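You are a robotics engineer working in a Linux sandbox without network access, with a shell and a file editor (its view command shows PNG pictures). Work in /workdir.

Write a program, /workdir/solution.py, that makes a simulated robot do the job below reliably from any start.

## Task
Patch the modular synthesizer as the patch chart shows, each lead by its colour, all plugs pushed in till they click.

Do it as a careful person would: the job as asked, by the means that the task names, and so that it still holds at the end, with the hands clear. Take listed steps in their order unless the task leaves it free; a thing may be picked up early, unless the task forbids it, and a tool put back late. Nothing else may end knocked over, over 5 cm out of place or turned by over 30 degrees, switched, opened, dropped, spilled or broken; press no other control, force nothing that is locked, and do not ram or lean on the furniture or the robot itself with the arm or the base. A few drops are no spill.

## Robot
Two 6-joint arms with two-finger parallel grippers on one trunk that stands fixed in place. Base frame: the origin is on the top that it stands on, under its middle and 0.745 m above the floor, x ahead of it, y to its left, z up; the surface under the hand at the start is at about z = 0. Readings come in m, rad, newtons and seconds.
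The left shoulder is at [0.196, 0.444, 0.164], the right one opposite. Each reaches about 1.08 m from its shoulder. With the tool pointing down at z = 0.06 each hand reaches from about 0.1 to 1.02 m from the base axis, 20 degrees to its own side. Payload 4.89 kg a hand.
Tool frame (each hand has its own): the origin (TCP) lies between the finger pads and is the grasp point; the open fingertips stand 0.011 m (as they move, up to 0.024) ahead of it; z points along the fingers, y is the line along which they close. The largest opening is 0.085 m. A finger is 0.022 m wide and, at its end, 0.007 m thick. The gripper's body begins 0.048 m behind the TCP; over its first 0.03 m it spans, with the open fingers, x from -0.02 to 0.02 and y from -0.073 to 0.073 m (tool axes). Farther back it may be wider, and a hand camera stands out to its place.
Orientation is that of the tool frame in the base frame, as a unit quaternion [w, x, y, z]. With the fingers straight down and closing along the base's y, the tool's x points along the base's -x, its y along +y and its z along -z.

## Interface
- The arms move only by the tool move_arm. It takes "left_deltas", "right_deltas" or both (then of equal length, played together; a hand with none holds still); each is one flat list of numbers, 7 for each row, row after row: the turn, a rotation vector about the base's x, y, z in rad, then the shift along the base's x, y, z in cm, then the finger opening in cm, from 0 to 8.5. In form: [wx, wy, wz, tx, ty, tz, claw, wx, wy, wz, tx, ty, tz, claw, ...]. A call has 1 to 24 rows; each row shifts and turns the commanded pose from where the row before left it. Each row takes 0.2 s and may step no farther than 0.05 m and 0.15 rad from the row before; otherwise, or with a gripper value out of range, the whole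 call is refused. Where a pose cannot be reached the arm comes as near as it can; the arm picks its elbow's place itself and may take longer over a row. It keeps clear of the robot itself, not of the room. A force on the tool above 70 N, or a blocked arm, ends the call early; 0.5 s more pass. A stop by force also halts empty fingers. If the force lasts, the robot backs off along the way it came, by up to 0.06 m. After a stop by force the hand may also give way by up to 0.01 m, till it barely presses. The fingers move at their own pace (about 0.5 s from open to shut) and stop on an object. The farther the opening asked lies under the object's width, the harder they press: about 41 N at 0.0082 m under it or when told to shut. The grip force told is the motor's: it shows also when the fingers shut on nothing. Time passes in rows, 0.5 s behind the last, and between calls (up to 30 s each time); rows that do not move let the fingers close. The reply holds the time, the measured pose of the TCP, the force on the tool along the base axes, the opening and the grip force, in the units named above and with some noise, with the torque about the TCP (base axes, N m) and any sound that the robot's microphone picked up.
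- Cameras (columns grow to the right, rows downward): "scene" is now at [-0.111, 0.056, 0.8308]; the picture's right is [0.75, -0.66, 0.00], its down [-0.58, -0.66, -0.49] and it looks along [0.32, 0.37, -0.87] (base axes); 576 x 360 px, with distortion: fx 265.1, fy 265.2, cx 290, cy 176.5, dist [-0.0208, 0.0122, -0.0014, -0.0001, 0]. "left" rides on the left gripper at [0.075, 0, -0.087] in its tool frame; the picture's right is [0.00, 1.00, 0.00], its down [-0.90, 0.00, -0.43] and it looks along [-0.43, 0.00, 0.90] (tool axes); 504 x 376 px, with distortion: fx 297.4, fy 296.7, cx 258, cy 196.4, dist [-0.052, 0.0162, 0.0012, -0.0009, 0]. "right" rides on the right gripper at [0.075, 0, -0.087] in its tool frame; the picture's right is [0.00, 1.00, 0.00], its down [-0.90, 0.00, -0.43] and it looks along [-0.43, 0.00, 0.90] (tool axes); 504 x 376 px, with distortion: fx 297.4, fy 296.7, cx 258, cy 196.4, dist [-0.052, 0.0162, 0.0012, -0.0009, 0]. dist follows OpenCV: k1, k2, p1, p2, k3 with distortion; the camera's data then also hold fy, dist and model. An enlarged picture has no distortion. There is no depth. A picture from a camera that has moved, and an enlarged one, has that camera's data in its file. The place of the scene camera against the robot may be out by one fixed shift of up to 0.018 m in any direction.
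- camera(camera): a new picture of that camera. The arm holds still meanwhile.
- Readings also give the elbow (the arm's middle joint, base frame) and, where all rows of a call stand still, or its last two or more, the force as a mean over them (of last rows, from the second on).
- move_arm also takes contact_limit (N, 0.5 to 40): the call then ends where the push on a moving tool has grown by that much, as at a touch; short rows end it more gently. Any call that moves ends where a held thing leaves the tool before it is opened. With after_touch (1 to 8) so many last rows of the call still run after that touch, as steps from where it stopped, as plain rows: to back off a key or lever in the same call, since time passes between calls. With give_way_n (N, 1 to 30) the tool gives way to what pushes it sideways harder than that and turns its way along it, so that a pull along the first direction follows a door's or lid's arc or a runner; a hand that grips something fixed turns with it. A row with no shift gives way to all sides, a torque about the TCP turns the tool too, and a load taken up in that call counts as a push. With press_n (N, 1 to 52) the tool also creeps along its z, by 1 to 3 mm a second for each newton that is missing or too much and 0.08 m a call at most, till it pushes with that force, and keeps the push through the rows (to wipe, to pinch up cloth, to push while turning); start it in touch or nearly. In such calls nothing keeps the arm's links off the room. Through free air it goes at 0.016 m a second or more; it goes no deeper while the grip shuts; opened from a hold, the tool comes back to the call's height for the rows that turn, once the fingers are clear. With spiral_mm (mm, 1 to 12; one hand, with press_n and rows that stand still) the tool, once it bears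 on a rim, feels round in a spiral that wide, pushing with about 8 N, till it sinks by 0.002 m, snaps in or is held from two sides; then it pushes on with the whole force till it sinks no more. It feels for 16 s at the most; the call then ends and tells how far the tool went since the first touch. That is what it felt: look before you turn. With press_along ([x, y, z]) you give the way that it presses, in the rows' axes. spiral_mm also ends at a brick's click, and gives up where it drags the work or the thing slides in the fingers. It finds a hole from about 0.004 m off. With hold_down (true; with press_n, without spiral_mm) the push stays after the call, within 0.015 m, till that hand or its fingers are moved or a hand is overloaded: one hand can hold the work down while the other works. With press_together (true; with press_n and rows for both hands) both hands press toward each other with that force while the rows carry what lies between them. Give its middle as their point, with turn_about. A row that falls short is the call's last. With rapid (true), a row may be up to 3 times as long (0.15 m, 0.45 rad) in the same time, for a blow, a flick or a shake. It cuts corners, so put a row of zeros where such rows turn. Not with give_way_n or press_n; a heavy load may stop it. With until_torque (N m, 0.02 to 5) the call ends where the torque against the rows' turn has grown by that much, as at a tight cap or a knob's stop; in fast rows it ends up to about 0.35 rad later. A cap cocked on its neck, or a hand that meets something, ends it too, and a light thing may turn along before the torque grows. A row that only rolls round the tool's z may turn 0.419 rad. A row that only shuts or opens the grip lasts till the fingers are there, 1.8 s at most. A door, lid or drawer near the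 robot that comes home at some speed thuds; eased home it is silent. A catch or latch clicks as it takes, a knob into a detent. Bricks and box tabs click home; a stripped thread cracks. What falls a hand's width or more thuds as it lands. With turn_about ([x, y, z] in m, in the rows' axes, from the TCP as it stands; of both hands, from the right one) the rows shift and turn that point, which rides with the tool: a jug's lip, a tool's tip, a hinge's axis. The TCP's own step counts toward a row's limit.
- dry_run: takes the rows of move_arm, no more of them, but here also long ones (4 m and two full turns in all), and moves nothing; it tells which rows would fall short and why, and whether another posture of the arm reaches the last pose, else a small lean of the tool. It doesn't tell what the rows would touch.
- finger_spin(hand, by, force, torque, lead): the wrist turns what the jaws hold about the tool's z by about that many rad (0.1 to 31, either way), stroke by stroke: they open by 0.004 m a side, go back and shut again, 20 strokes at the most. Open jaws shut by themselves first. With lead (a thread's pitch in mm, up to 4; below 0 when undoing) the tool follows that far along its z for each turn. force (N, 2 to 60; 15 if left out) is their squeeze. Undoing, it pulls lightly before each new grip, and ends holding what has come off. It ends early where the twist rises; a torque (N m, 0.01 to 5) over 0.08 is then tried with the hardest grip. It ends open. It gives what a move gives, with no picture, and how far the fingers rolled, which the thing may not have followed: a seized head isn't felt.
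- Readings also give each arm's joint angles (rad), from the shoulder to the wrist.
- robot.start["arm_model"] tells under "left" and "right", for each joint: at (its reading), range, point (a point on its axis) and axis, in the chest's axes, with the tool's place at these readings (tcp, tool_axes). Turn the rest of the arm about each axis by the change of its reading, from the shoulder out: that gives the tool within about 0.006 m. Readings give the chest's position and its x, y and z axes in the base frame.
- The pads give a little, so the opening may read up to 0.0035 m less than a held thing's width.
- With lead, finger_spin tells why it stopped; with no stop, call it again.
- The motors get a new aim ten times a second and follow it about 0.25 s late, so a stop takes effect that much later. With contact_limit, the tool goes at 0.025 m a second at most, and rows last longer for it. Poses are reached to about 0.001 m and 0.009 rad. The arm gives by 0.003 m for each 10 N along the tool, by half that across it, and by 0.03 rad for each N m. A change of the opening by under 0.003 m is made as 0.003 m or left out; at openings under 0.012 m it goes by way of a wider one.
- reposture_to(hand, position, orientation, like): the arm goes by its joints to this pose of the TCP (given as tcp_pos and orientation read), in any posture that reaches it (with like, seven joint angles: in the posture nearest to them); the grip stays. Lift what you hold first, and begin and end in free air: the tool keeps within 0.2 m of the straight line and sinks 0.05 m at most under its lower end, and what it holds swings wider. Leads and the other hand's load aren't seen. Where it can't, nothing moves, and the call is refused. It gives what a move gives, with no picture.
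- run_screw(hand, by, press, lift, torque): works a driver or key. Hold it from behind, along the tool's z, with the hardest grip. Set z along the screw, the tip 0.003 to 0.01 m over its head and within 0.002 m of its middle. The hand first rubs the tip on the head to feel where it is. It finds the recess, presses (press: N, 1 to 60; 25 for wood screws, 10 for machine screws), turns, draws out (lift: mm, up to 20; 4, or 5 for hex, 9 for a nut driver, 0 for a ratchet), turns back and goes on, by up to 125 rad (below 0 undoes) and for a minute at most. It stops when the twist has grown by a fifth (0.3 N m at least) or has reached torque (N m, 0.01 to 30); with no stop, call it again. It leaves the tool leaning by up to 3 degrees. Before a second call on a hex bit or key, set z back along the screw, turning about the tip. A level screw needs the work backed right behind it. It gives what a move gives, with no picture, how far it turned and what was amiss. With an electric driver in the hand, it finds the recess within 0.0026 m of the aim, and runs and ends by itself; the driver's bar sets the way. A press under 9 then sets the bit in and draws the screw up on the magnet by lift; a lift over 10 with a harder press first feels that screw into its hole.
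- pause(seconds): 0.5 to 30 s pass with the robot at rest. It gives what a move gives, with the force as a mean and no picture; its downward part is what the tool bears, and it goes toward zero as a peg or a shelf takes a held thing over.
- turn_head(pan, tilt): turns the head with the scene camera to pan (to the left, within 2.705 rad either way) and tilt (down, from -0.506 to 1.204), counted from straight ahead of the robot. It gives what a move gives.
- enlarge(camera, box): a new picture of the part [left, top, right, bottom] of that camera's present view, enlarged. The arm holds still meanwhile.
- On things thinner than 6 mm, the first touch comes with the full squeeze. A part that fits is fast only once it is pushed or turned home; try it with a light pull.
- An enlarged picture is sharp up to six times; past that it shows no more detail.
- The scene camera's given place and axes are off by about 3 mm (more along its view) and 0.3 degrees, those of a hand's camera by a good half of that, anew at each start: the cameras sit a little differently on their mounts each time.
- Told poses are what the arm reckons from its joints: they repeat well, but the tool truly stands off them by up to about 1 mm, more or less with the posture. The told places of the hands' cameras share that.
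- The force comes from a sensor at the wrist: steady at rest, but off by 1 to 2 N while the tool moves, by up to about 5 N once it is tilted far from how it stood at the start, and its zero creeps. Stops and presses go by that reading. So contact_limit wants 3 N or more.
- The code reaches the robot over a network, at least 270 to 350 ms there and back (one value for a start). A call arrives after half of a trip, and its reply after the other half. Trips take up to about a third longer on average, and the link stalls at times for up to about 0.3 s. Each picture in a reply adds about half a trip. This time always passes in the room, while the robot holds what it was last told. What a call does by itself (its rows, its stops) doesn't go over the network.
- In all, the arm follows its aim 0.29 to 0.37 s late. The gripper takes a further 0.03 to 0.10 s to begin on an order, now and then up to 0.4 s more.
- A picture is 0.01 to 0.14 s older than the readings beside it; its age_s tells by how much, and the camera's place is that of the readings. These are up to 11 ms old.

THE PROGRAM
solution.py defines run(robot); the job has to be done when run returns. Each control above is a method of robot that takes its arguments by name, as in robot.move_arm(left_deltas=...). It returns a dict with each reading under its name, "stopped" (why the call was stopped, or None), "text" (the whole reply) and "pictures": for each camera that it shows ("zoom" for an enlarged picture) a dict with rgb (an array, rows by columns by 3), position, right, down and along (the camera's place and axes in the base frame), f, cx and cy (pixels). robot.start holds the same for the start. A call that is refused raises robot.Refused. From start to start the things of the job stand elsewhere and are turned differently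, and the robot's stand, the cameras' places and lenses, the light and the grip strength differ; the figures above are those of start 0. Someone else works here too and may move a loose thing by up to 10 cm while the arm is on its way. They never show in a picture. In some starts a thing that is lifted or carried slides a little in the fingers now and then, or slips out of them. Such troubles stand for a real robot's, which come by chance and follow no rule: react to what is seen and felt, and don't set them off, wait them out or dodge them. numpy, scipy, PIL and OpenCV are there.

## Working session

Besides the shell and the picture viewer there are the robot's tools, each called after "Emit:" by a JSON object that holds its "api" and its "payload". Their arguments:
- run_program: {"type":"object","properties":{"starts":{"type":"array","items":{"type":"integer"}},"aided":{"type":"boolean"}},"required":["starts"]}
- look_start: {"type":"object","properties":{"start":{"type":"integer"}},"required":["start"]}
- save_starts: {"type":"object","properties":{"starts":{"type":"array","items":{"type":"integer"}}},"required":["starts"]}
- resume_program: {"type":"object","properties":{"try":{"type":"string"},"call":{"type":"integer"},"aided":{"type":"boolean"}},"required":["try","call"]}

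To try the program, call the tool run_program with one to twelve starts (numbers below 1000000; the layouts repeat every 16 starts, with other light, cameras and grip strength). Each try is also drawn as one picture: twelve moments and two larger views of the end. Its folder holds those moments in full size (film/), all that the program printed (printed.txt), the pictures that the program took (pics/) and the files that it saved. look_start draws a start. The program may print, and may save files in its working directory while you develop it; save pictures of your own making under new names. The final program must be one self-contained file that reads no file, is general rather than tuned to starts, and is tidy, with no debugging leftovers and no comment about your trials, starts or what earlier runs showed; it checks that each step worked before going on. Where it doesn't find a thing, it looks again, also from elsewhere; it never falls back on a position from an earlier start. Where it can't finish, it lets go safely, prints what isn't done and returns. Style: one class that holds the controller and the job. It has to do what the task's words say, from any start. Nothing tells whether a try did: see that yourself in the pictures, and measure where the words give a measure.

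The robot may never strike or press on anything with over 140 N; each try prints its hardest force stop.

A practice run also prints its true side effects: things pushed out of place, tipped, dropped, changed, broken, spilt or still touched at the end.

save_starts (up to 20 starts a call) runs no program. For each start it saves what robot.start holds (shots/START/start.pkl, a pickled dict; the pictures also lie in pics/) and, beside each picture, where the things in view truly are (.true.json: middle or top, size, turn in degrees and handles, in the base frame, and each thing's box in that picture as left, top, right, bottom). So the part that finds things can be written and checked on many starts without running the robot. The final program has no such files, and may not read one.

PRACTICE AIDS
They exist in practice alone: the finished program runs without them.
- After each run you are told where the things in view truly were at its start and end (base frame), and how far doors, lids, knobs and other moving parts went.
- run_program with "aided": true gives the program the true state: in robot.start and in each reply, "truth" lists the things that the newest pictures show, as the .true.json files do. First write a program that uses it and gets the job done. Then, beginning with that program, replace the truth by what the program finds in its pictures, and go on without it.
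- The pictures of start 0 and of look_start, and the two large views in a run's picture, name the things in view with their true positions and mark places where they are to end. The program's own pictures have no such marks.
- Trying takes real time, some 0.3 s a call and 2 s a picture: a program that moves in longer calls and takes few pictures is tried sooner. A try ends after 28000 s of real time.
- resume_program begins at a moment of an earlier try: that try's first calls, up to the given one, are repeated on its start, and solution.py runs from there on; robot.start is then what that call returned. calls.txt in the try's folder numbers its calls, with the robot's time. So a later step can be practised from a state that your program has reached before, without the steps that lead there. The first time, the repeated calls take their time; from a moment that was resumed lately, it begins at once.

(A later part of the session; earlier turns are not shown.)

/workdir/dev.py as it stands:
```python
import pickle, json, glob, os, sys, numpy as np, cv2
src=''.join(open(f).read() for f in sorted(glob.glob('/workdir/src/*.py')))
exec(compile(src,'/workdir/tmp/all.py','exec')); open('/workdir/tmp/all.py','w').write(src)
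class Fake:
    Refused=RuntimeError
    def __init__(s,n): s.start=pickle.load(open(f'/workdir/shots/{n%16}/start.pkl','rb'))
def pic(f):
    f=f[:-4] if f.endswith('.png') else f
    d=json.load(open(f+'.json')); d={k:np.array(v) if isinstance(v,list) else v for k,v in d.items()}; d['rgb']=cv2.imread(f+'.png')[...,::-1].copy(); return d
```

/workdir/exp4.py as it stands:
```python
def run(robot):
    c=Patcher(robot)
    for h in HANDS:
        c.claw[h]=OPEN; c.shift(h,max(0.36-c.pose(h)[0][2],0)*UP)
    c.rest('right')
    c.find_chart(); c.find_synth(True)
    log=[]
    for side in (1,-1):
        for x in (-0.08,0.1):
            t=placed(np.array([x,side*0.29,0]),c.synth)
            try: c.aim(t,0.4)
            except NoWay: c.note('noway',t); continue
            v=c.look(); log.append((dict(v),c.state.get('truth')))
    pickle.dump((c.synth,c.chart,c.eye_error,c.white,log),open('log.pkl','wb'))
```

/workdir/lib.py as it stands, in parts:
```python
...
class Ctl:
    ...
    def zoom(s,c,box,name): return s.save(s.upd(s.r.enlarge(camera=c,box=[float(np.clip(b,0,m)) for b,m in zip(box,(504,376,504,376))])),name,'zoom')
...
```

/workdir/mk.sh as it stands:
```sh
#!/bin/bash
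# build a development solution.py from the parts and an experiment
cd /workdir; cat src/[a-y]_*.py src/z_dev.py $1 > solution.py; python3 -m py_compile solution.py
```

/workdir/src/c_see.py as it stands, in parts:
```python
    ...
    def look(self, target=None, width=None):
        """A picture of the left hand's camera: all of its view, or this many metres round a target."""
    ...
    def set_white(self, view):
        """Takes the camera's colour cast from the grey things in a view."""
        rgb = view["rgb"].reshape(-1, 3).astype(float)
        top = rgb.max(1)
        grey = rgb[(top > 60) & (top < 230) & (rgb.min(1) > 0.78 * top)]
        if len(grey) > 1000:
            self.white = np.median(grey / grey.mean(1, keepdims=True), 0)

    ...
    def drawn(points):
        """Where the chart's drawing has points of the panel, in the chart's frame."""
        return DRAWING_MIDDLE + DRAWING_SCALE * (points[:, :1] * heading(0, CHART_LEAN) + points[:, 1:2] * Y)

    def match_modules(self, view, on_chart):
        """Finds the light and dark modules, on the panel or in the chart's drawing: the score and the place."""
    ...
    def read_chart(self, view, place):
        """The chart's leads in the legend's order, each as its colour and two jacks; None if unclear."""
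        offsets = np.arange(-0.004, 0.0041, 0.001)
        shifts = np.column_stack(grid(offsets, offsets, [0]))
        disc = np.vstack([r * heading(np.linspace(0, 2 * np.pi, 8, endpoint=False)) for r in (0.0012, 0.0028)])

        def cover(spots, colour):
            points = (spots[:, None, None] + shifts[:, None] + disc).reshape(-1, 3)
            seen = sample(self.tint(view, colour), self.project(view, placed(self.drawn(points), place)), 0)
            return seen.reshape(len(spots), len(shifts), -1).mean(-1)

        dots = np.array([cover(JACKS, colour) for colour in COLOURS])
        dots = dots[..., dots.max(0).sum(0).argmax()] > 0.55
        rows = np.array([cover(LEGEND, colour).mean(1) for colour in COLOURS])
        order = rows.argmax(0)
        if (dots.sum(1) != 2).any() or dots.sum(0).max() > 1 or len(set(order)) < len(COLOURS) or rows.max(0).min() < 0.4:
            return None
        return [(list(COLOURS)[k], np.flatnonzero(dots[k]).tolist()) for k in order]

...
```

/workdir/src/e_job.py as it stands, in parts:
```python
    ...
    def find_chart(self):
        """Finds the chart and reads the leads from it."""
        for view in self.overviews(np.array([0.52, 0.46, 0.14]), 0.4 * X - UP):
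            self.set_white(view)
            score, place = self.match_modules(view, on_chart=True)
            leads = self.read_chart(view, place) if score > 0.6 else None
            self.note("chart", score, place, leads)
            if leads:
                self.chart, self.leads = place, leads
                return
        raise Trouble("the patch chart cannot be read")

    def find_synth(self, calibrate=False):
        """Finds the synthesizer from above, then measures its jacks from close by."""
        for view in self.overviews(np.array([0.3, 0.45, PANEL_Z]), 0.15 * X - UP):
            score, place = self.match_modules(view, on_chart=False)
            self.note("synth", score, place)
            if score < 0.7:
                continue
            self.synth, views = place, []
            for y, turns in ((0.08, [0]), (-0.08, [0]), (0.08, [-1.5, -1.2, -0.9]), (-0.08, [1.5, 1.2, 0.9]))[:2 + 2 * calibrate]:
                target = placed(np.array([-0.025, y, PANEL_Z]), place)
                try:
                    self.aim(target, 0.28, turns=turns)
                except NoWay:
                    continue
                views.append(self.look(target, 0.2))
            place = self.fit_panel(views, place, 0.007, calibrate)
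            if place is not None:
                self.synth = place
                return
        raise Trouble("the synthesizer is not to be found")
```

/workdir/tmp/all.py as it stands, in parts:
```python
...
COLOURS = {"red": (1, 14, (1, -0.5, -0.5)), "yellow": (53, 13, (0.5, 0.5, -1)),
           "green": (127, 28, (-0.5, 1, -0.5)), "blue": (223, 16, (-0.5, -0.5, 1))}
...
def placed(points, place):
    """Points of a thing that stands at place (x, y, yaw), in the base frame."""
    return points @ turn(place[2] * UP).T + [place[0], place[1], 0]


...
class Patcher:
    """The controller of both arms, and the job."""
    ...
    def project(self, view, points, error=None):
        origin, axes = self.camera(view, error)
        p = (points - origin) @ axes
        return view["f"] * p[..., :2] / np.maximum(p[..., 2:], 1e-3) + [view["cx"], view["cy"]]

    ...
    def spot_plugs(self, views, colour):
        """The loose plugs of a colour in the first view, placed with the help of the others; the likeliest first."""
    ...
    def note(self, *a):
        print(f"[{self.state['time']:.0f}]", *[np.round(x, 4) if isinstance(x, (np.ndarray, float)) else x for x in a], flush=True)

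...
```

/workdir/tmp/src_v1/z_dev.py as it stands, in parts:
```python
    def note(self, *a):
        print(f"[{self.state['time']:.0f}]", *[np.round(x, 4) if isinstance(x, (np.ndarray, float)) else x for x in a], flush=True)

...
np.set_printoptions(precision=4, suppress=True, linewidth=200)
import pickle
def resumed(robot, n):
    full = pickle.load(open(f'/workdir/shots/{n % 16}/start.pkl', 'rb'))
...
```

View /workdir/tmp/a.png

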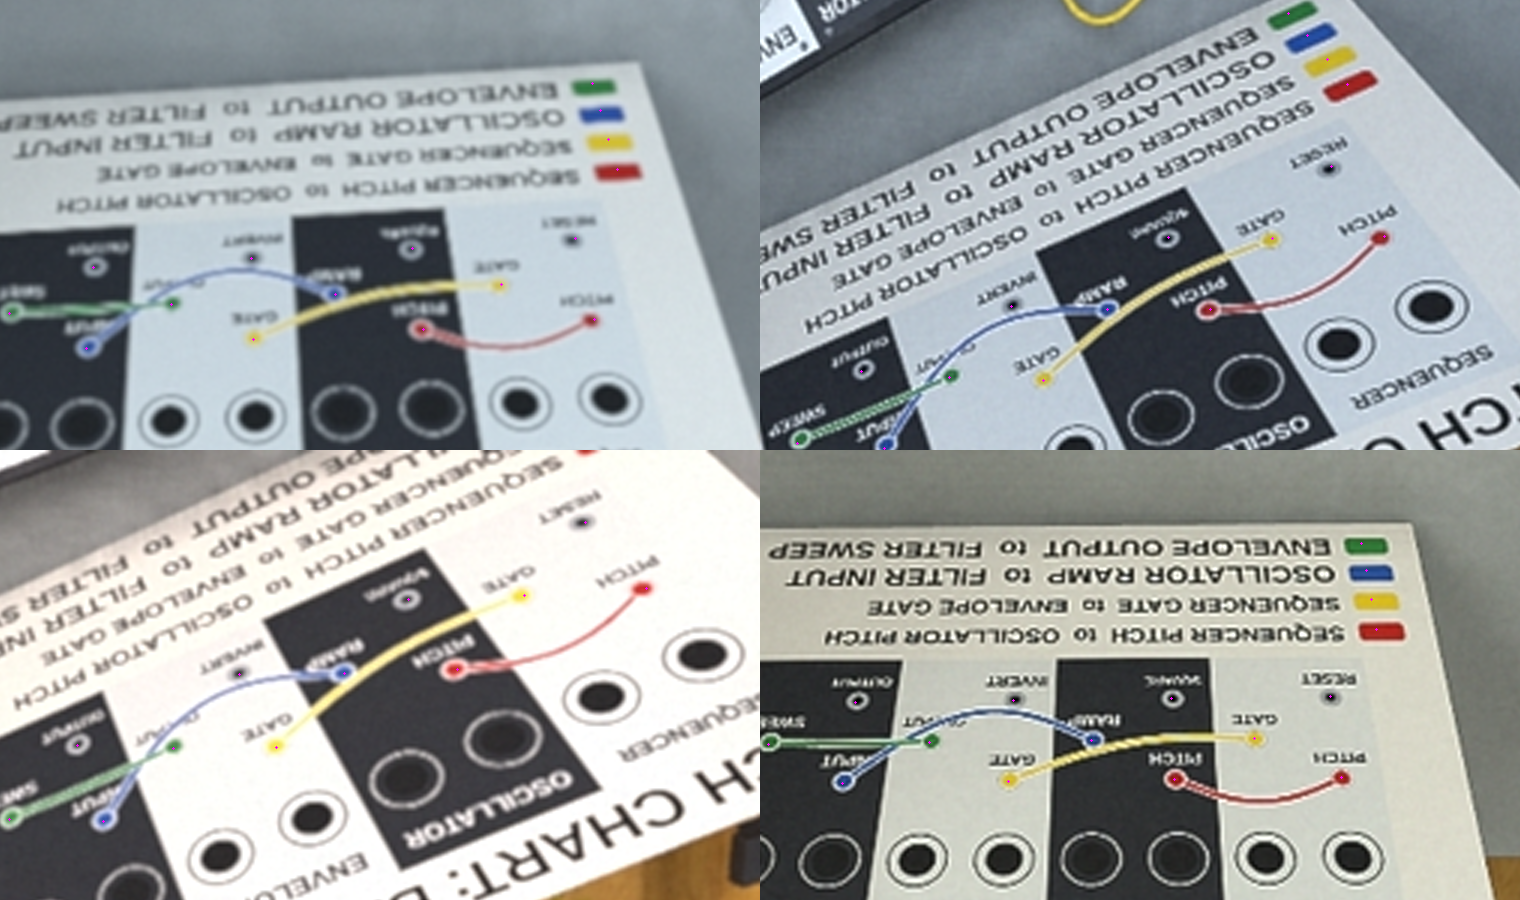

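```bash
cd /workdir && python3 - <<'E'
def sub(f,a,b):
    s=open(f).read(); assert s.count(a)==1,(f,a,s.count(a)); open(f,'w').write(s.replace(a,b))
C='src/c_see.py'
sub(C,'for r in (0.0012, 0.0028)])','for r in (0.001, 0.002)])')
sub(C,'''        dots = dots[..., dots.max(0).sum(0).argmax()] > 0.55
''','''        dots = dots[..., dots.max(0).sum(0).argmax()]
        self.note("dots", np.sort(dots, 1)[:, -3:].round(2).tolist())
        dots = dots > np.maximum(0.4 * dots.max(1, keepdims=True), 0.2)
''')
sub('src/e_job.py','''            leads = self.read_chart(view, place) if score > 0.6 else None
''','''            if score < 0.7:
                continue
            leads = self.read_chart(self.look(placed(self.drawn(np.array([[-0.06, 0.01]])), place)[0], 0.42), place)
''')
E
python3 - <<'E'
from dev import *
for s in (0,3,10,5):
  for f in sorted(glob.glob(f'runs/012_start{s}/pics/*zoom.png'))[:2]:
    v=pic(f); c=Patcher(Fake(s)); c.set_white(v)
    sc,pl=c.match_modules(v,True); print(c.read_chart(v,pl) is not None)
E
./mk.sh exp4.py
```

```text
[0] dots [[0.0, 0.7599999904632568, 0.9599999785423279], [0.0, 0.8899999856948853, 0.9300000071525574], [0.0, 0.07999999821186066, 0.20000000298023224], [0.0, 0.6800000071525574, 0.8500000238418579]]
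False
[0] dots [[0.0, 0.7099999785423279, 0.9599999785423279], [0.0, 0.8600000143051147, 0.9800000190734863], [0.0, 0.07999999821186066, 0.14000000059604645], [0.0, 0.7599999904632568, 0.8299999833106995]]
False
[0] dots [[0.0, 0.8100000023841858, 0.9900000095367432], [0.0, 0.9200000166893005, 1.0], [0.0, 0.38999998569488525, 0.7200000286102295], [0.03999999910593033, 0.8700000047683716, 0.9599999785423279]]
True
[0] dots [[0.0, 0.7799999713897705, 0.9700000286102295], [0.0, 0.8799999952316284, 1.0], [0.0, 0.5199999809265137, 0.699999988079071], [0.0, 0.8799999952316284, 0.9399999976158142]]
True
[0] dots [[0.0, 0.8399999737739563, 0.949999988079071], [0.0, 0.8999999761581421, 0.9599999785423279], [0.0, 0.44999998807907104, 0.5], [0.0, 0.9200000166893005, 0.9599999785423279]]
False
[0] dots [[0.0, 0.8899999856948853, 0.9599999785423279], [0.0, 0.9300000071525574, 0.9900000095367432], [0.0, 0.30000001192092896, 0.4000000059604645], [0.0, 0.8399999737739563, 0.949999988079071]]
True
[0] dots [[0.0, 0.9399999976158142, 0.9900000095367432], [0.0, 0.9800000190734863, 1.0], [0.0, 0.7200000286102295, 0.8700000047683716], [0.0, 0.9599999785423279, 0.9900000095367432]]
True
[0] dots [[0.0, 0.9900000095367432, 0.9900000095367432], [0.0, 1.0, 1.0], [0.0, 0.8399999737739563, 0.8799999952316284], [0.0, 0.9800000190734863, 0.9900000095367432]]
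True
```

Emit:
{"api": "run_program", "payload": {"starts": [0,1,2,3,4,7,8,9,10,11], "aided": true}}

```text
start 0: the program ran to its end; ended at 48 s after 35 calls; force stops 0; side effects: none; picture: runs/013_start0/film.png
truly, at the start (base frame, m): red synthesizer lead middle [0.126, 0.633, 0.003]; red jack plug middle [0.132, 0.729, 0.006], turned 162.0 degrees; red jack plug middle [0.181, 0.712, 0.006], turned -19.0 degrees; yellow synthesizer lead middle [0.337, 0.588, 0.002]; yellow jack plug middle [0.33, 0.675, 0.006], turned 164.0 degrees; yellow jack plug middle [0.38, 0.66, 0.006], turned -17.0 degrees; blue synthesizer lead middle [0.199, 0.242, 0.002]; blue jack plug middle [0.142, 0.174, 0.006], turned 173.0 degrees; blue jack plug middle [0.193, 0.167, 0.006], turned 172.0 degrees; green synthesizer lead middle [0.363, 0.263, 0.003]; green jack plug middle [0.376, 0.166, 0.006], turned 24.0 degrees; green jack plug middle [0.423, 0.188, 0.006], turned 22.0 degrees; longest diffuser block middle [0.315, -0.125, 0.048], turned -90.0 degrees; medium diffuser block middle [0.39, -0.2, 0.026], turned -90.0 degrees; patch chart middle [0.554, 0.473, 0.133], turned -86.0 degrees; long diffuser block middle [0.24, -0.125, 0.037], turned -90.0 degrees
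truly, at the end (base frame, m): red synthesizer lead middle [0.126, 0.633, 0.003]; red jack plug middle [0.132, 0.729, 0.006], turned 162.0 degrees; red jack plug middle [0.181, 0.712, 0.006], turned -19.0 degrees; yellow synthesizer lead middle [0.337, 0.588, 0.002]; yellow jack plug middle [0.33, 0.675, 0.006], turned 164.0 degrees; yellow jack plug middle [0.38, 0.66, 0.006], turned -17.0 degrees; blue synthesizer lead middle [0.199, 0.242, 0.002]; blue jack plug middle [0.142, 0.174, 0.006], turned 173.0 degrees; blue jack plug middle [0.193, 0.167, 0.006], turned 172.0 degrees; green synthesizer lead middle [0.363, 0.263, 0.003]; green jack plug middle [0.376, 0.166, 0.006], turned 24.0 degrees; green jack plug middle [0.423, 0.188, 0.006], turned 22.0 degrees; modular synthesizer middle [0.268, 0.413, 0.034], turned -100.0 degrees; longest diffuser block middle [0.315, -0.125, 0.048], turned -90.0 degrees; long diffuser block middle [0.24, -0.125, 0.037], turned -90.0 degrees; long diffuser block middle [0.39, -0.275, 0.037], turned -90.0 degrees
[12] dots [[0.0, 0.800000011920929, 0.9700000286102295], [0.0, 0.949999988079071, 1.0], [0.0, 0.9200000166893005, 0.9800000190734863], [0.0, 0.9900000095367432, 1.0]]
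[12] chart 0.9352 [0.5513 0.4717 0.0664] [('red', [0, 3]), ('yellow', [1, 6]), ('blue', [4, 9]), ('green', [7, 10])]
[16] synth 0.9147 [ 0.2676  0.4119 -0.1764]
[32] panel [ 267.1394  413.2232 -176.2386    0.2992    1.0616   -1.1949   -0.5971    0.5008   -2.036 ] 25 25 0.0636

start 1: the program ran to its end; ended at 47 s after 35 calls; force stops 0; side effects: none; picture: runs/013_start1/film.png
truly, at the start (base frame, m): red synthesizer lead middle [0.137, 0.67, 0.003]; yellow synthesizer lead middle [0.366, 0.644, 0.003]; yellow jack plug middle [0.315, 0.719, 0.006], turned -150.0 degrees; yellow jack plug middle [0.36, 0.745, 0.006], turned -154.0 degrees; blue synthesizer lead middle [0.244, 0.241, 0.002]; blue jack plug middle [0.246, 0.179, 0.006], turned 5.0 degrees; blue jack plug middle [0.298, 0.182, 0.006], turned -176.0 degrees; green synthesizer lead middle [0.395, 0.196, 0.003]; green jack plug middle [0.367, 0.103, 0.006], turned -4.0 degrees; green jack plug middle [0.419, 0.102, 0.006], turned 180.0 degrees; patch chart middle [0.503, 0.457, 0.133], turned -86.0 degrees; modular synthesizer middle [0.288, 0.407, 0.034], turned -91.0 degrees; longest diffuser block middle [0.315, -0.125, 0.048], turned -90.0 degrees; long diffuser block middle [0.24, -0.125, 0.037], turned -90.0 degrees; medium diffuser block middle [0.39, -0.2, 0.026], turned -90.0 degrees; medium diffuser block middle [0.315, -0.2, 0.026], turned -90.0 degrees
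truly, at the end (base frame, m): red synthesizer lead middle [0.137, 0.67, 0.003]; red jack plug middle [0.193, 0.749, 0.006], turned -19.0 degrees; yellow synthesizer lead middle [0.366, 0.644, 0.003]; yellow jack plug middle [0.315, 0.719, 0.006], turned -150.0 degrees; yellow jack plug middle [0.36, 0.745, 0.006], turned -154.0 degrees; blue synthesizer lead middle [0.244, 0.241, 0.002]; blue jack plug middle [0.246, 0.179, 0.006], turned 5.0 degrees; blue jack plug middle [0.298, 0.182, 0.006], turned -176.0 degrees; green synthesizer lead middle [0.395, 0.196, 0.003]; green jack plug middle [0.367, 0.103, 0.006], turned -4.0 degrees; green jack plug middle [0.419, 0.102, 0.006], turned 180.0 degrees; patch chart middle [0.503, 0.457, 0.133], turned -86.0 degrees; modular synthesizer middle [0.288, 0.407, 0.034], turned -91.0 degrees; longest diffuser block middle [0.315, -0.125, 0.048], turned -90.0 degrees; long diffuser block middle [0.24, -0.125, 0.037], turned -90.0 degrees; long diffuser block middle [0.39, -0.275, 0.037], turned -90.0 degrees
[10] dots [[0.0, 1.0, 1.0], [0.0, 1.0, 1.0], [0.0, 0.949999988079071, 0.9900000095367432], [0.0, 1.0, 1.0]]
[10] chart 0.9393 [0.4993 0.4566 0.0676] [('red', [0, 3]), ('yellow', [1, 6]), ('blue', [4, 9]), ('green', [7, 10])]
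[14] synth 0.9246 [ 0.2871  0.4061 -0.0184]
[29] panel [287.6544 407.75   -15.2929   0.4822   0.4501   2.0312  -0.6368   1.0061  -3.3211] 25 25 0.0735

start 2: the program ran to its end; ended at 50 s after 35 calls; force stops 0; side effects: none; picture: runs/013_start2/film.png
truly, at the start (base frame, m): red synthesizer lead middle [0.155, 0.671, 0.003]; red jack plug middle [0.104, 0.753, 0.006], turned -163.0 degrees; red jack plug middle [0.154, 0.768, 0.006], turned 16.0 degrees; yellow synthesizer lead middle [0.362, 0.662, 0.003]; yellow jack plug middle [0.347, 0.759, 0.006], turned 173.0 degrees; yellow jack plug middle [0.399, 0.752, 0.006], turned 174.0 degrees; green synthesizer lead middle [0.399, 0.157, 0.003]; green jack plug middle [0.386, 0.061, 0.006], turned 7.0 degrees; green jack plug middle [0.437, 0.069, 0.006], turned -171.0 degrees; patch chart middle [0.519, 0.458, 0.133], turned -91.0 degrees; medium diffuser block middle [0.39, -0.2, 0.026], turned -90.0 degrees; modular synthesizer middle [0.281, 0.431, 0.034], turned -94.0 degrees; long diffuser block middle [0.24, -0.125, 0.037], turned -90.0 degrees; long diffuser block middle [0.39, -0.275, 0.037], turned -90.0 degrees; long diffuser block middle [0.24, -0.2, 0.037], turned -90.0 degrees
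truly, at the end (base frame, m): red synthesizer lead middle [0.155, 0.671, 0.003]; red jack plug middle [0.104, 0.753, 0.006], turned -163.0 degrees; red jack plug middle [0.154, 0.768, 0.006], turned 16.0 degrees; yellow synthesizer lead middle [0.362, 0.662, 0.003]; yellow jack plug middle [0.347, 0.759, 0.006], turned 173.0 degrees; yellow jack plug middle [0.399, 0.752, 0.006], turned 174.0 degrees; blue synthesizer lead middle [0.176, 0.139, 0.003]; blue jack plug middle [0.168, 0.042, 0.006], turned -169.0 degrees; blue jack plug middle [0.219, 0.051, 0.006], turned -169.0 degrees; green synthesizer lead middle [0.399, 0.157, 0.003]; green jack plug middle [0.386, 0.061, 0.006], turned 7.0 degrees; green jack plug middle [0.437, 0.069, 0.006], turned -171.0 degrees; modular synthesizer middle [0.281, 0.431, 0.034], turned -94.0 degrees; patch chart middle [0.519, 0.458, 0.133], turned -91.0 degrees; longest diffuser block middle [0.315, -0.125, 0.048], turned -90.0 degrees; long diffuser block middle [0.39, -0.275, 0.037], turned -90.0 degrees
[10] dots [[0.0, 1.0, 1.0], [0.0, 1.0, 1.0], [0.0, 0.9900000095367432, 1.0], [0.0, 1.0, 1.0]]
[10] chart 0.941 [ 0.5179  0.4562 -0.0128] [('red', [0, 3]), ('yellow', [1, 6]), ('blue', [4, 9]), ('green', [7, 10])]
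[14] synth 0.9273 [ 0.2821  0.4294 -0.0732]
[30] panel [280.0642 431.0541 -75.1511   0.7295  -0.4737  -0.9803   0.6703   0.7433  -0.9788] 25 25 0.0863

start 3: the program ran to its end; ended at 49 s after 35 calls; force stops 0; side effects: none; picture: runs/013_start3/film.png
truly, at the start (base frame, m): red synthesizer lead middle [0.152, 0.574, 0.003]; red jack plug middle [0.102, 0.656, 0.006], turned -163.0 degrees; red jack plug middle [0.152, 0.671, 0.006], turned 16.0 degrees; yellow synthesizer lead middle [0.341, 0.607, 0.002]; yellow jack plug middle [0.331, 0.69, 0.006], turned 166.0 degrees; yellow jack plug middle [0.381, 0.678, 0.006], turned -14.0 degrees; blue synthesizer lead middle [0.077, 0.212, 0.003]; green synthesizer lead middle [0.31, 0.212, 0.003]; green jack plug middle [0.323, 0.116, 0.006], turned 21.0 degrees; green jack plug middle [0.371, 0.137, 0.006], turned -155.0 degrees; patch chart middle [0.526, 0.509, 0.133], turned -86.0 degrees; modular synthesizer middle [0.287, 0.424, 0.034], turned -81.0 degrees; longest diffuser block middle [0.315, -0.125, 0.048], turned -90.0 degrees; long diffuser block middle [0.24, -0.125, 0.037], turned -90.0 degrees; medium diffuser block middle [0.39, -0.2, 0.026], turned -90.0 degrees; medium diffuser block middle [0.315, -0.2, 0.026], turned -90.0 degrees
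truly, at the end (base frame, m): red synthesizer lead middle [0.152, 0.574, 0.003]; red jack plug middle [0.102, 0.656, 0.006], turned -163.0 degrees; red jack plug middle [0.152, 0.671, 0.006], turned 16.0 degrees; yellow synthesizer lead middle [0.341, 0.607, 0.002]; yellow jack plug middle [0.331, 0.69, 0.006], turned 166.0 degrees; yellow jack plug middle [0.381, 0.678, 0.006], turned -14.0 degrees; blue synthesizer lead middle [0.077, 0.212, 0.003]; blue jack plug middle [0.098, 0.117, 0.006], turned -151.0 degrees; blue jack plug middle [0.144, 0.142, 0.006], turned -152.0 degrees; green synthesizer lead middle [0.31, 0.212, 0.003]; green jack plug middle [0.323, 0.116, 0.006], turned 21.0 degrees; green jack plug middle [0.371, 0.137, 0.006], turned -155.0 degrees; modular synthesizer middle [0.287, 0.424, 0.034], turned -81.0 degrees; patch chart middle [0.526, 0.509, 0.133], turned -86.0 degrees; long diffuser block middle [0.39, -0.275, 0.037], turned -90.0 degrees; longest diffuser block middle [0.315, -0.125, 0.048], turned -90.0 degrees
[11] dots [[0.0, 0.8199999928474426, 0.9700000286102295], [0.0, 0.9399999976158142, 1.0], [0.0, 0.9700000286102295, 1.0], [0.0, 0.9900000095367432, 1.0]]
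[11] chart 0.9351 [0.5243 0.5091 0.0732] [('red', [0, 3]), ('yellow', [1, 6]), ('blue', [4, 9]), ('green', [7, 10])]
[15] synth 0.9295 [0.2869 0.4236 0.158 ]
[32] panel [285.7899 423.517  151.4459  -0.2719  -0.303   -2.6118   0.3355  -0.2902   0.8802] 26 26 0.0707

start 4: the program ran to its end; ended at 44 s after 35 calls; force stops 0; side effects: none; picture: runs/013_start4/film.png
truly, at the start (base frame, m): red synthesizer lead middle [0.22, 0.56, 0.003]; red jack plug middle [0.238, 0.655, 0.006], turned 155.0 degrees; red jack plug middle [0.285, 0.633, 0.006], turned -25.0 degrees; yellow synthesizer lead middle [0.36, 0.607, 0.003]; yellow jack plug middle [0.341, 0.702, 0.006], turned 176.0 degrees; yellow jack plug middle [0.393, 0.698, 0.006], turned 176.0 degrees; blue synthesizer lead middle [0.215, 0.173, 0.003]; blue jack plug middle [0.228, 0.077, 0.006], turned -156.0 degrees; blue jack plug middle [0.275, 0.098, 0.006], turned -156.0 degrees; green synthesizer lead middle [0.398, 0.101, 0.003]; green jack plug middle [0.407, 0.005, 0.006], turned 20.0 degrees; green jack plug middle [0.456, 0.023, 0.006], turned -158.0 degrees; longest diffuser block middle [0.315, -0.175, 0.048], turned -90.0 degrees; long diffuser block middle [0.24, -0.175, 0.037], turned -90.0 degrees
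truly, at the end (base frame, m): red synthesizer lead middle [0.22, 0.56, 0.003]; red jack plug middle [0.238, 0.655, 0.006], turned 155.0 degrees; red jack plug middle [0.285, 0.633, 0.006], turned -25.0 degrees; yellow synthesizer lead middle [0.36, 0.607, 0.003]; yellow jack plug middle [0.341, 0.702, 0.006], turned 176.0 degrees; yellow jack plug middle [0.393, 0.698, 0.006], turned 176.0 degrees; blue synthesizer lead middle [0.215, 0.173, 0.003]; blue jack plug middle [0.228, 0.077, 0.006], turned -156.0 degrees; blue jack plug middle [0.275, 0.098, 0.006], turned -156.0 degrees; green synthesizer lead middle [0.398, 0.101, 0.003]; green jack plug middle [0.407, 0.005, 0.006], turned 20.0 degrees; green jack plug middle [0.456, 0.023, 0.006], turned -158.0 degrees; modular synthesizer middle [0.298, 0.373, 0.034], turned -94.0 degrees; longest diffuser block middle [0.315, -0.175, 0.048], turned -90.0 degrees; long diffuser block middle [0.24, -0.175, 0.037], turned -90.0 degrees; medium diffuser block middle [0.39, -0.25, 0.026], turned -90.0 degrees
[10] dots [[0.0, 0.8299999833106995, 0.9800000190734863], [0.0, 0.9200000166893005, 1.0], [0.0, 0.9700000286102295, 0.9900000095367432], [0.0, 0.9800000190734863, 1.0]]
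[10] chart 0.9381 [ 0.5366  0.4827 -0.0324] [('red', [0, 3]), ('yellow', [1, 6]), ('blue', [4, 9]), ('green', [7, 10])]
[14] synth 0.9219 [ 0.297   0.3731 -0.062 ]
[29] panel [296.4976 372.7495 -64.8066  -0.3081   0.8057  -0.3473  -0.6046  -0.3631   0.424 ] 25 25 0.064

start 7: the program ran to its end; ended at 49 s after 35 calls; force stops 0; side effects: none; picture: runs/013_start7/film.png
truly, at the start (base frame, m): red synthesizer lead middle [0.203, 0.661, 0.003]; red jack plug middle [0.196, 0.758, 0.006], turned 169.0 degrees; red jack plug middle [0.247, 0.748, 0.006], turned -12.0 degrees; yellow synthesizer lead middle [0.351, 0.592, 0.002]; yellow jack plug middle [0.313, 0.67, 0.006], turned -165.0 degrees; yellow jack plug middle [0.363, 0.684, 0.006], turned -164.0 degrees; blue synthesizer lead middle [0.239, 0.103, 0.003]; blue jack plug middle [0.159, 0.048, 0.006], turned 141.0 degrees; blue jack plug middle [0.199, 0.015, 0.006], turned 141.0 degrees; green synthesizer lead middle [0.333, 0.229, 0.002]; green jack plug middle [0.285, 0.175, 0.006], turned -24.0 degrees; green jack plug middle [0.332, 0.154, 0.006], turned 156.0 degrees; longest diffuser block middle [0.315, -0.125, 0.048], turned -90.0 degrees; medium diffuser block middle [0.39, -0.2, 0.026], turned -90.0 degrees; long diffuser block middle [0.24, -0.125, 0.037], turned -90.0 degrees; medium diffuser block middle [0.315, -0.2, 0.026], turned -90.0 degrees
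truly, at the end (base frame, m): red synthesizer lead middle [0.203, 0.661, 0.003]; red jack plug middle [0.247, 0.748, 0.006], turned -12.0 degrees; yellow synthesizer lead middle [0.351, 0.592, 0.002]; yellow jack plug middle [0.313, 0.67, 0.006], turned -165.0 degrees; yellow jack plug middle [0.363, 0.684, 0.006], turned -164.0 degrees; blue synthesizer lead middle [0.239, 0.103, 0.003]; blue jack plug middle [0.159, 0.048, 0.006], turned 141.0 degrees; blue jack plug middle [0.199, 0.015, 0.006], turned 141.0 degrees; green synthesizer lead middle [0.333, 0.229, 0.002]; green jack plug middle [0.285, 0.175, 0.006], turned -24.0 degrees; green jack plug middle [0.332, 0.154, 0.006], turned 156.0 degrees; modular synthesizer middle [0.29, 0.399, 0.034], turned -87.0 degrees; longest diffuser block middle [0.315, -0.125, 0.048], turned -90.0 degrees; long diffuser block middle [0.39, -0.275, 0.037], turned -90.0 degrees; long diffuser block middle [0.24, -0.125, 0.037], turned -90.0 degrees; medium diffuser block middle [0.39, -0.2, 0.026], turned -90.0 degrees
[11] dots [[0.0, 0.8100000023841858, 1.0], [0.0, 0.9200000166893005, 1.0], [0.0, 0.8199999928474426, 0.9599999785423279], [0.0, 0.9599999785423279, 1.0]]
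[11] chart 0.9314 [0.5283 0.5439 0.1692] [('red', [0, 3]), ('yellow', [1, 6]), ('blue', [4, 9]), ('green', [7, 10])]
[16] synth 0.9227 [0.2882 0.396  0.048 ]
[32] panel [288.7685 398.5624  46.9187   0.4193   2.1532  -2.0701  -0.8884   0.7336  -0.7544] 25 25 0.0774

start 8: the program ran to its end; ended at 46 s after 35 calls; force stops 0; side effects: none; picture: runs/013_start8/film.png
truly, at the start (base frame, m): red synthesizer lead middle [0.243, 0.586, 0.003]; red jack plug middle [0.232, 0.645, 0.006], turned -168.0 degrees; red jack plug middle [0.283, 0.656, 0.006], turned 11.0 degrees; yellow synthesizer lead middle [0.423, 0.669, 0.003]; yellow jack plug middle [0.392, 0.749, 0.006], turned -157.0 degrees; yellow jack plug middle [0.44, 0.769, 0.006], turned 23.0 degrees; blue synthesizer lead middle [0.079, 0.182, 0.003]; green synthesizer lead middle [0.395, 0.248, 0.003]; green jack plug middle [0.383, 0.191, 0.006], turned 151.0 degrees; green jack plug middle [0.429, 0.166, 0.006], turned 151.0 degrees; patch chart middle [0.544, 0.455, 0.133], turned -88.0 degrees; modular synthesizer middle [0.315, 0.431, 0.034], turned -91.0 degrees; longest diffuser block middle [0.315, -0.125, 0.048], turned -90.0 degrees; long diffuser block middle [0.24, -0.125, 0.037], turned -90.0 degrees; medium diffuser block middle [0.39, -0.2, 0.026], turned -90.0 degrees; medium diffuser block middle [0.315, -0.2, 0.026], turned -90.0 degrees
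truly, at the end (base frame, m): red synthesizer lead middle [0.243, 0.586, 0.003]; red jack plug middle [0.232, 0.645, 0.006], turned -168.0 degrees; red jack plug middle [0.283, 0.656, 0.006], turned 11.0 degrees; yellow synthesizer lead middle [0.423, 0.669, 0.003]; yellow jack plug middle [0.392, 0.749, 0.006], turned -157.0 degrees; yellow jack plug middle [0.44, 0.769, 0.006], turned 23.0 degrees; blue synthesizer lead middle [0.079, 0.182, 0.003]; blue jack plug middle [0.071, 0.085, 0.006], turned -168.0 degrees; blue jack plug middle [0.122, 0.095, 0.006], turned -169.0 degrees; green synthesizer lead middle [0.395, 0.248, 0.003]; green jack plug middle [0.383, 0.191, 0.006], turned 151.0 degrees; green jack plug middle [0.429, 0.166, 0.006], turned 151.0 degrees; patch chart middle [0.544, 0.455, 0.133], turned -88.0 degrees; modular synthesizer middle [0.315, 0.431, 0.034], turned -91.0 degrees; longest diffuser block middle [0.315, -0.125, 0.048], turned -90.0 degrees; long diffuser block middle [0.39, -0.275, 0.037], turned -90.0 degrees
[9] dots [[0.0, 1.0, 1.0], [0.0, 1.0, 1.0], [0.0, 1.0, 1.0], [0.0, 1.0, 1.0]]
[9] chart 0.9358 [0.5418 0.4568 0.038 ] [('red', [0, 3]), ('yellow', [1, 6]), ('blue', [4, 9]), ('green', [7, 10])]
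[13] synth 0.9167 [ 0.3136  0.4332 -0.0128]
[28] panel [314.3078 430.8544  -9.2872  -1.7765   0.2642   2.5518  -0.4784  -1.4267   0.5898] 25 25 0.0523

start 9: the program ran to its end; ended at 51 s after 39 calls; force stops 0; side effects: none; picture: runs/013_start9/film.png
truly, at the start (base frame, m): red synthesizer lead middle [0.203, 0.621, 0.003]; red jack plug middle [0.153, 0.704, 0.006], turned -164.0 degrees; red jack plug middle [0.204, 0.718, 0.006], turned 15.0 degrees; yellow synthesizer lead middle [0.424, 0.596, 0.003]; yellow jack plug middle [0.409, 0.652, 0.006], turned 41.0 degrees; yellow jack plug middle [0.451, 0.684, 0.006], turned 38.0 degrees; blue synthesizer lead middle [0.186, 0.258, 0.003]; blue jack plug middle [0.124, 0.193, 0.006], turned 142.0 degrees; blue jack plug middle [0.165, 0.161, 0.006], turned 142.0 degrees; green synthesizer lead middle [0.259, 0.184, 0.003]; green jack plug middle [0.218, 0.096, 0.006], turned -11.0 degrees; green jack plug middle [0.27, 0.088, 0.006], turned 172.0 degrees; longest diffuser block middle [0.315, -0.125, 0.048], turned -90.0 degrees; medium diffuser block middle [0.39, -0.2, 0.026], turned -90.0 degrees; long diffuser block middle [0.24, -0.125, 0.037], turned -90.0 degrees; medium diffuser block middle [0.315, -0.2, 0.026], turned -90.0 degrees
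truly, at the end (base frame, m): red synthesizer lead middle [0.203, 0.621, 0.003]; red jack plug middle [0.204, 0.718, 0.006], turned 15.0 degrees; yellow synthesizer lead middle [0.424, 0.596, 0.003]; yellow jack plug middle [0.409, 0.652, 0.006], turned 41.0 degrees; yellow jack plug middle [0.451, 0.684, 0.006], turned 38.0 degrees; blue synthesizer lead middle [0.186, 0.258, 0.003]; blue jack plug middle [0.124, 0.193, 0.006], turned 142.0 degrees; blue jack plug middle [0.165, 0.161, 0.006], turned 142.0 degrees; green synthesizer lead middle [0.259, 0.184, 0.003]; green jack plug middle [0.218, 0.096, 0.006], turned -11.0 degrees; green jack plug middle [0.27, 0.088, 0.006], turned 172.0 degrees; patch chart middle [0.544, 0.386, 0.133], turned -90.0 degrees; modular synthesizer middle [0.305, 0.407, 0.034], turned -93.0 degrees; longest diffuser block middle [0.315, -0.125, 0.048], turned -90.0 degrees; long diffuser block middle [0.24, -0.125, 0.037], turned -90.0 degrees; long diffuser block middle [0.39, -0.275, 0.037], turned -90.0 degrees
[11] dots [[0.0, 0.4699999988079071, 0.9599999785423279], [0.0, 0.7099999785423279, 1.0], [0.0, 0.36000001430511475, 0.8700000047683716], [0.0, 0.7400000095367432, 1.0]]
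[11] chart 0.9264 [0.5433 0.3858 0.0212] None
[14] dots [[0.0, 0.8700000047683716, 0.9900000095367432], [0.0, 0.9599999785423279, 1.0], [0.0, 0.7699999809265137, 0.9200000166893005], [0.0, 0.9700000286102295, 0.9900000095367432]]
[14] chart 0.9219 [0.5429 0.3866 0.0072] [('red', [0, 3]), ('yellow', [1, 6]), ('blue', [4, 9]), ('green', [7, 10])]
[19] synth 0.9298 [ 0.3054  0.4075 -0.048 ]
[34] panel [304.6075 406.9749 -53.4337  -0.3704   0.122   -1.7558   0.045   -0.6758   0.5602] 25 25 0.0762

start 10: the program ran to its end; ended at 60 s after 50 calls; force stops 0; side effects: none; picture: runs/013_start10/film.png
truly, at the start (base frame, m): red synthesizer lead middle [0.133, 0.723, 0.003]; yellow synthesizer lead middle [0.282, 0.667, 0.002]; yellow jack plug middle [0.257, 0.75, 0.006], turned 167.0 degrees; yellow jack plug middle [0.307, 0.738, 0.006], turned -13.0 degrees; blue synthesizer lead middle [0.063, 0.184, 0.003]; green synthesizer lead middle [0.287, 0.293, 0.002]; green jack plug middle [0.276, 0.201, 0.006], turned 12.0 degrees; green jack plug middle [0.326, 0.212, 0.006], turned -168.0 degrees; patch chart middle [0.481, 0.549, 0.133], turned -86.0 degrees; modular synthesizer middle [0.266, 0.486, 0.034], turned -90.0 degrees; longest diffuser block middle [0.265, -0.075, 0.048], turned -90.0 degrees; medium diffuser block middle [0.34, -0.15, 0.026], turned -90.0 degrees; medium diffuser block middle [0.265, -0.15, 0.026], turned -90.0 degrees; long diffuser block middle [0.34, -0.225, 0.037], turned -90.0 degrees; long diffuser block middle [0.19, -0.075, 0.037], turned -90.0 degrees; long diffuser block middle [0.19, -0.15, 0.037], turned -90.0 degrees
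truly, at the end (base frame, m): red synthesizer lead middle [0.133, 0.723, 0.003]; yellow synthesizer lead middle [0.282, 0.667, 0.002]; yellow jack plug middle [0.257, 0.75, 0.006], turned 167.0 degrees; yellow jack plug middle [0.307, 0.738, 0.006], turned -13.0 degrees; blue synthesizer lead middle [0.063, 0.184, 0.003]; blue jack plug middle [0.067, 0.087, 0.006], turned -161.0 degrees; blue jack plug middle [0.117, 0.103, 0.006], turned -162.0 degrees; green synthesizer lead middle [0.287, 0.293, 0.002]; green jack plug middle [0.276, 0.201, 0.006], turned 12.0 degrees; green jack plug middle [0.326, 0.212, 0.006], turned -168.0 degrees; modular synthesizer middle [0.266, 0.486, 0.034], turned -90.0 degrees; patch chart middle [0.481, 0.549, 0.133], turned -86.0 degrees; long diffuser block middle [0.34, -0.225, 0.037], turned -90.0 degrees; longest diffuser block middle [0.265, -0.075, 0.048], turned -90.0 degrees; leaflet middle [0.539, -0.38, 0.133], turned -90.0 degrees; medium diffuser block middle [0.34, -0.15, 0.026], turned -90.0 degrees
[10] dots [[0.0, 1.0, 1.0], [0.0, 1.0, 1.0], [0.0, 0.8399999737739563, 0.9599999785423279], [0.0, 0.9900000095367432, 1.0]]
[10] chart 0.9356 [0.4766 0.5499 0.072 ] None
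[14] dots [[0.0, 0.8299999833106995, 1.0], [0.0, 0.9800000190734863, 1.0], [0.0, 0.800000011920929, 0.9599999785423279], [0.0, 0.9599999785423279, 1.0]]
[14] chart 0.9361 [0.4765 0.5496 0.0788] None
[18] dots [[0.0, 0.0, 0.949999988079071], [0.0, 0.9300000071525574, 1.0], [0.0, 0.9100000262260437, 0.9700000286102295], [0.0, 0.9399999976158142, 1.0]]
[18] chart 0.8487 [0.4765 0.5503 0.0648] None
[26] dots [[0.0, 0.8999999761581421, 1.0], [0.0, 0.9900000095367432, 1.0], [0.0, 0.8700000047683716, 0.9700000286102295], [0.0, 1.0, 1.0]]
[26] chart 0.9282 [0.4761 0.5492 0.0732] [('red', [0, 3]), ('yellow', [1, 6]), ('blue', [4, 9]), ('green', [7, 10])]
[30] synth 0.9238 [0.262  0.4859 0.    ]
[44] panel [263.9884 486.4175   1.3049   0.4625   1.4491  -0.5802  -1.0522   0.3658   0.2835] 25 25 0.0629

start 11: the program ran to its end; ended at 44 s after 35 calls; force stops 0; side effects: none; picture: runs/013_start11/film.png
truly, at the start (base frame, m): yellow synthesizer lead middle [0.415, 0.681, 0.003]; yellow jack plug middle [0.401, 0.777, 0.006], turned 173.0 degrees; yellow jack plug middle [0.453, 0.77, 0.006], turned 174.0 degrees; blue synthesizer lead middle [0.255, 0.121, 0.003]; blue jack plug middle [0.178, 0.062, 0.006], turned 144.0 degrees; blue jack plug middle [0.219, 0.031, 0.006], turned 143.0 degrees; green synthesizer lead middle [0.365, 0.158, 0.003]; green jack plug middle [0.317, 0.073, 0.006], turned -15.0 degrees; green jack plug middle [0.367, 0.061, 0.006], turned 167.0 degrees; patch chart middle [0.521, 0.384, 0.133], turned -78.0 degrees; modular synthesizer middle [0.265, 0.416, 0.034], turned -96.0 degrees; longest diffuser block middle [0.315, -0.125, 0.048], turned -90.0 degrees; medium diffuser block middle [0.39, -0.2, 0.026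], turned -90.0 degrees; long diffuser block middle [0.24, -0.125, 0.037], turned -90.0 degrees; medium diffuser block middle [0.315, -0.2, 0.026], turned -90.0 degrees; long diffuser block middle [0.39, -0.275, 0.037], turned -90.0 degrees
truly, at the end (base frame, m): red synthesizer lead middle [0.221, 0.601, 0.002]; red jack plug middle [0.199, 0.68, 0.006], turned -179.0 degrees; yellow synthesizer lead middle [0.415, 0.681, 0.003]; yellow jack plug middle [0.401, 0.777, 0.006], turned 173.0 degrees; yellow jack plug middle [0.453, 0.77, 0.006], turned 174.0 degrees; blue synthesizer lead middle [0.255, 0.121, 0.003]; blue jack plug middle [0.178, 0.062, 0.006], turned 144.0 degrees; blue jack plug middle [0.219, 0.031, 0.006], turned 143.0 degrees; green synthesizer lead middle [0.365, 0.158, 0.003]; green jack plug middle [0.317, 0.073, 0.006], turned -15.0 degrees; green jack plug middle [0.367, 0.061, 0.006], turned 167.0 degrees; patch chart middle [0.521, 0.384, 0.133], turned -78.0 degrees; modular synthesizer middle [0.265, 0.416, 0.034], turned -96.0 degrees; longest diffuser block middle [0.315, -0.125, 0.048], turned -90.0 degrees; long diffuser block middle [0.24, -0.125, 0.037], turned -90.0 degrees; long diffuser block middle [0.39, -0.275, 0.037], turned -90.0 degrees
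[9] dots [[0.0, 1.0, 1.0], [0.0, 1.0, 1.0], [0.0, 0.9300000071525574, 0.9800000190734863], [0.0, 0.9900000095367432, 1.0]]
[9] chart 0.9375 [0.5195 0.383  0.2129] [('red', [0, 3]), ('yellow', [1, 6]), ('blue', [4, 9]), ('green', [7, 10])]
[13] synth 0.9209 [ 0.2647  0.4158 -0.1044]
[28] panel [ 263.3337  415.732  -112.37     -0.2721   -0.3518    0.2986    0.3644   -0.9163    2.379 ] 25 25 0.1111
```

```bash
cd /workdir && sed -i 's/np.array(\[0.52, 0.46, 0.14\])/np.array([0.49, 0.46, 0.11])/' src/e_job.py && python3 - <<'E'
s=open('/workdir/src/z_dev.py').read()
s=s.replace('''for x in a], flush=True)''','''for x in a], file=LOG, flush=True)''')
s=s.replace("import pickle\n","import pickle, sys\nLOG = open('log.txt', 'w') if 'robot_link' in sys.argv[0] or __name__ == '<run_path>' else sys.stdout\n")
open('/workdir/src/z_dev.py','w').write(s)
E
cat > tmp/t2.py <<'E'
import sys,time; sys.path.insert(0,'/workdir')
from dev import *
tp=[];fp=[];miss=[];hs={k:[] for k in COLOURS}
for d in sorted(glob.glob('runs/013_*'))+['runs/012_start5']:
    c=Patcher(Fake(int(d.split('start')[1]))); c.synth,c.chart,c.eye_error,c.white,log=pickle.load(open(d+'/log.pkl','rb'))
    allT={}
    for v,T in log:
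        for t in T:
            if 'jack plug' in t['name']: allT[(t['name'],)+tuple(t['centre'])]=t
    for n,(v,T) in enumerate(log):
        for col in COLOURS:
            P=np.array([t['centre'] for t in allT.values() if t['name'].startswith(col)]).reshape(-1,3)
            r=c.spot_plugs([v],col); got=set()
            for sc,f,a in r:
                e=np.linalg.norm(P-(f-0.011*a),axis=1)
                if len(e) and e.min()<0.008:
                    ok=a[1]*(f[1]-0.42)>0
                    tp.append((sc,e.min(),ok)); got.add(e.argmin())
                    u=c.project(v,f-0.012*a).round().astype(int); px=(v['rgb'][u[1],u[0]]/255/c.white).astype(np.float32); hs[col].append(cv2.cvtColor(px[None,None],cv2.COLOR_RGB2HSV)[0,0])
                else: fp.append((d[9:],n,col,round(sc,2),f.round(2).tolist()))
            for k,p in enumerate(P):
                u=c.project(v,p)
                if k not in got and 20<u[0]<484 and 20<u[1]<235: miss.append((d[9:],n,col,p.tolist(),u.round().tolist()))
tp=np.array(tp); print(len(tp),np.percentile(tp,[0,5,50,95,100],axis=0).T); print(len(fp),fp[:25]); print(len(miss),miss[:20])
for k in hs: h=np.array(hs[k]); h[:,0]=(h[:,0]+90)%360-90; print(k,h.min(0),h.max(0))
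E
time python3 tmp/t2.py
```

```text
168 [[0.5604 0.738  0.9283 0.9977 1.    ]
 [0.0002 0.0007 0.002  0.0047 0.0073]
 [0.     1.     1.     1.     1.    ]]
75 [('start0', 0, 'yellow', np.float64(0.69), [-0.01, 0.88, 0.01]), ('start0', 0, 'yellow', np.float64(0.62), [0.37, 0.61, 0.01]), ('start0', 0, 'yellow', np.float64(0.56), [0.31, 0.62, 0.01]), ('start0', 1, 'yellow', np.float64(0.53), [0.31, 0.62, 0.01]), ('start0', 1, 'yellow', np.float64(0.53), [0.39, 0.59, 0.01]), ('start0', 1, 'yellow', np.float64(0.53), [0.38, 0.6, 0.01]), ('start0', 1, 'yellow', np.float64(0.5), [0.28, 0.58, 0.01]), ('start1', 0, 'yellow', np.float64(0.62), [0.0, 0.86, 0.01]), ('start1', 0, 'yellow', np.float64(0.62), [0.37, 0.58, 0.01]), ('start1', 0, 'yellow', np.float64(0.57), [0.34, 0.62, 0.01]), ('start1', 1, 'yellow', np.float64(0.61), [0.37, 0.58, 0.01]), ('start1', 1, 'yellow', np.float64(0.53), [0.38, 0.71, 0.01]), ('start1', 1, 'yellow', np.float64(0.53), [0.35, 0.59, 0.01]), ('start10', 0, 'yellow', np.float64(0.69), [-0.04, 0.93, 0.01]), ('start10', 0, 'yellow', np.float64(0.57), [0.34, 0.67, 0.01]), ('start10', 0, 'yellow', np.float64(0.53), [0.22, 0.68, 0.01]), ('start10', 0, 'yellow', np.float64(0.52), [0.29, 0.71, 0.01]), ('start10', 1, 'yellow', np.float64(0.56), [0.3, 0.7, 0.01]), ('start10', 3, 'red', np.float64(0.55), [0.66, 0.01, 0.01]), ('start11', 0, 'yellow', np.float64(0.7), [-0.02, 0.88, 0.01]), ('start11', 0, 'yellow', np.float64(0.62), [0.39, 0.63, 0.01]), ('start11', 0, 'yellow', np.float64(0.6), [0.43, 0.62, 0.01]), ('start11', 1, 'yellow', np.float64(0.64), [0.43, 0.62, 0.01]), ('start11', 1, 'yellow', np.float64(0.6), [0.39, 0.63, 0.01]), ('start2', 0, 'red', np.float64(0.52), [0.16, 0.61, 0.01])]
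3 [('start8', 0, 'yellow', [0.392, 0.749, 0.006], [175.0, 214.0]), ('start8', 1, 'yellow', [0.392, 0.749, 0.006], [285.0, 148.0]), ('start8', 1, 'yellow', [0.44, 0.769, 0.006], [262.0, 178.0])]
red [-1.0776  0.5179  0.6237] [1.8113 0.6814 0.9545]
yellow [47.4415  0.5026  0.7572] [57.6764  0.7815  1.0167]
green [125.9825   0.3892   0.3532] [130.7431   0.5512   0.654 ]
blue [220.6078   0.5806   0.3529] [223.6163   0.7145   0.7898]
real	0m1.350s
user	0m1.459s
sys	0m0.130s
```

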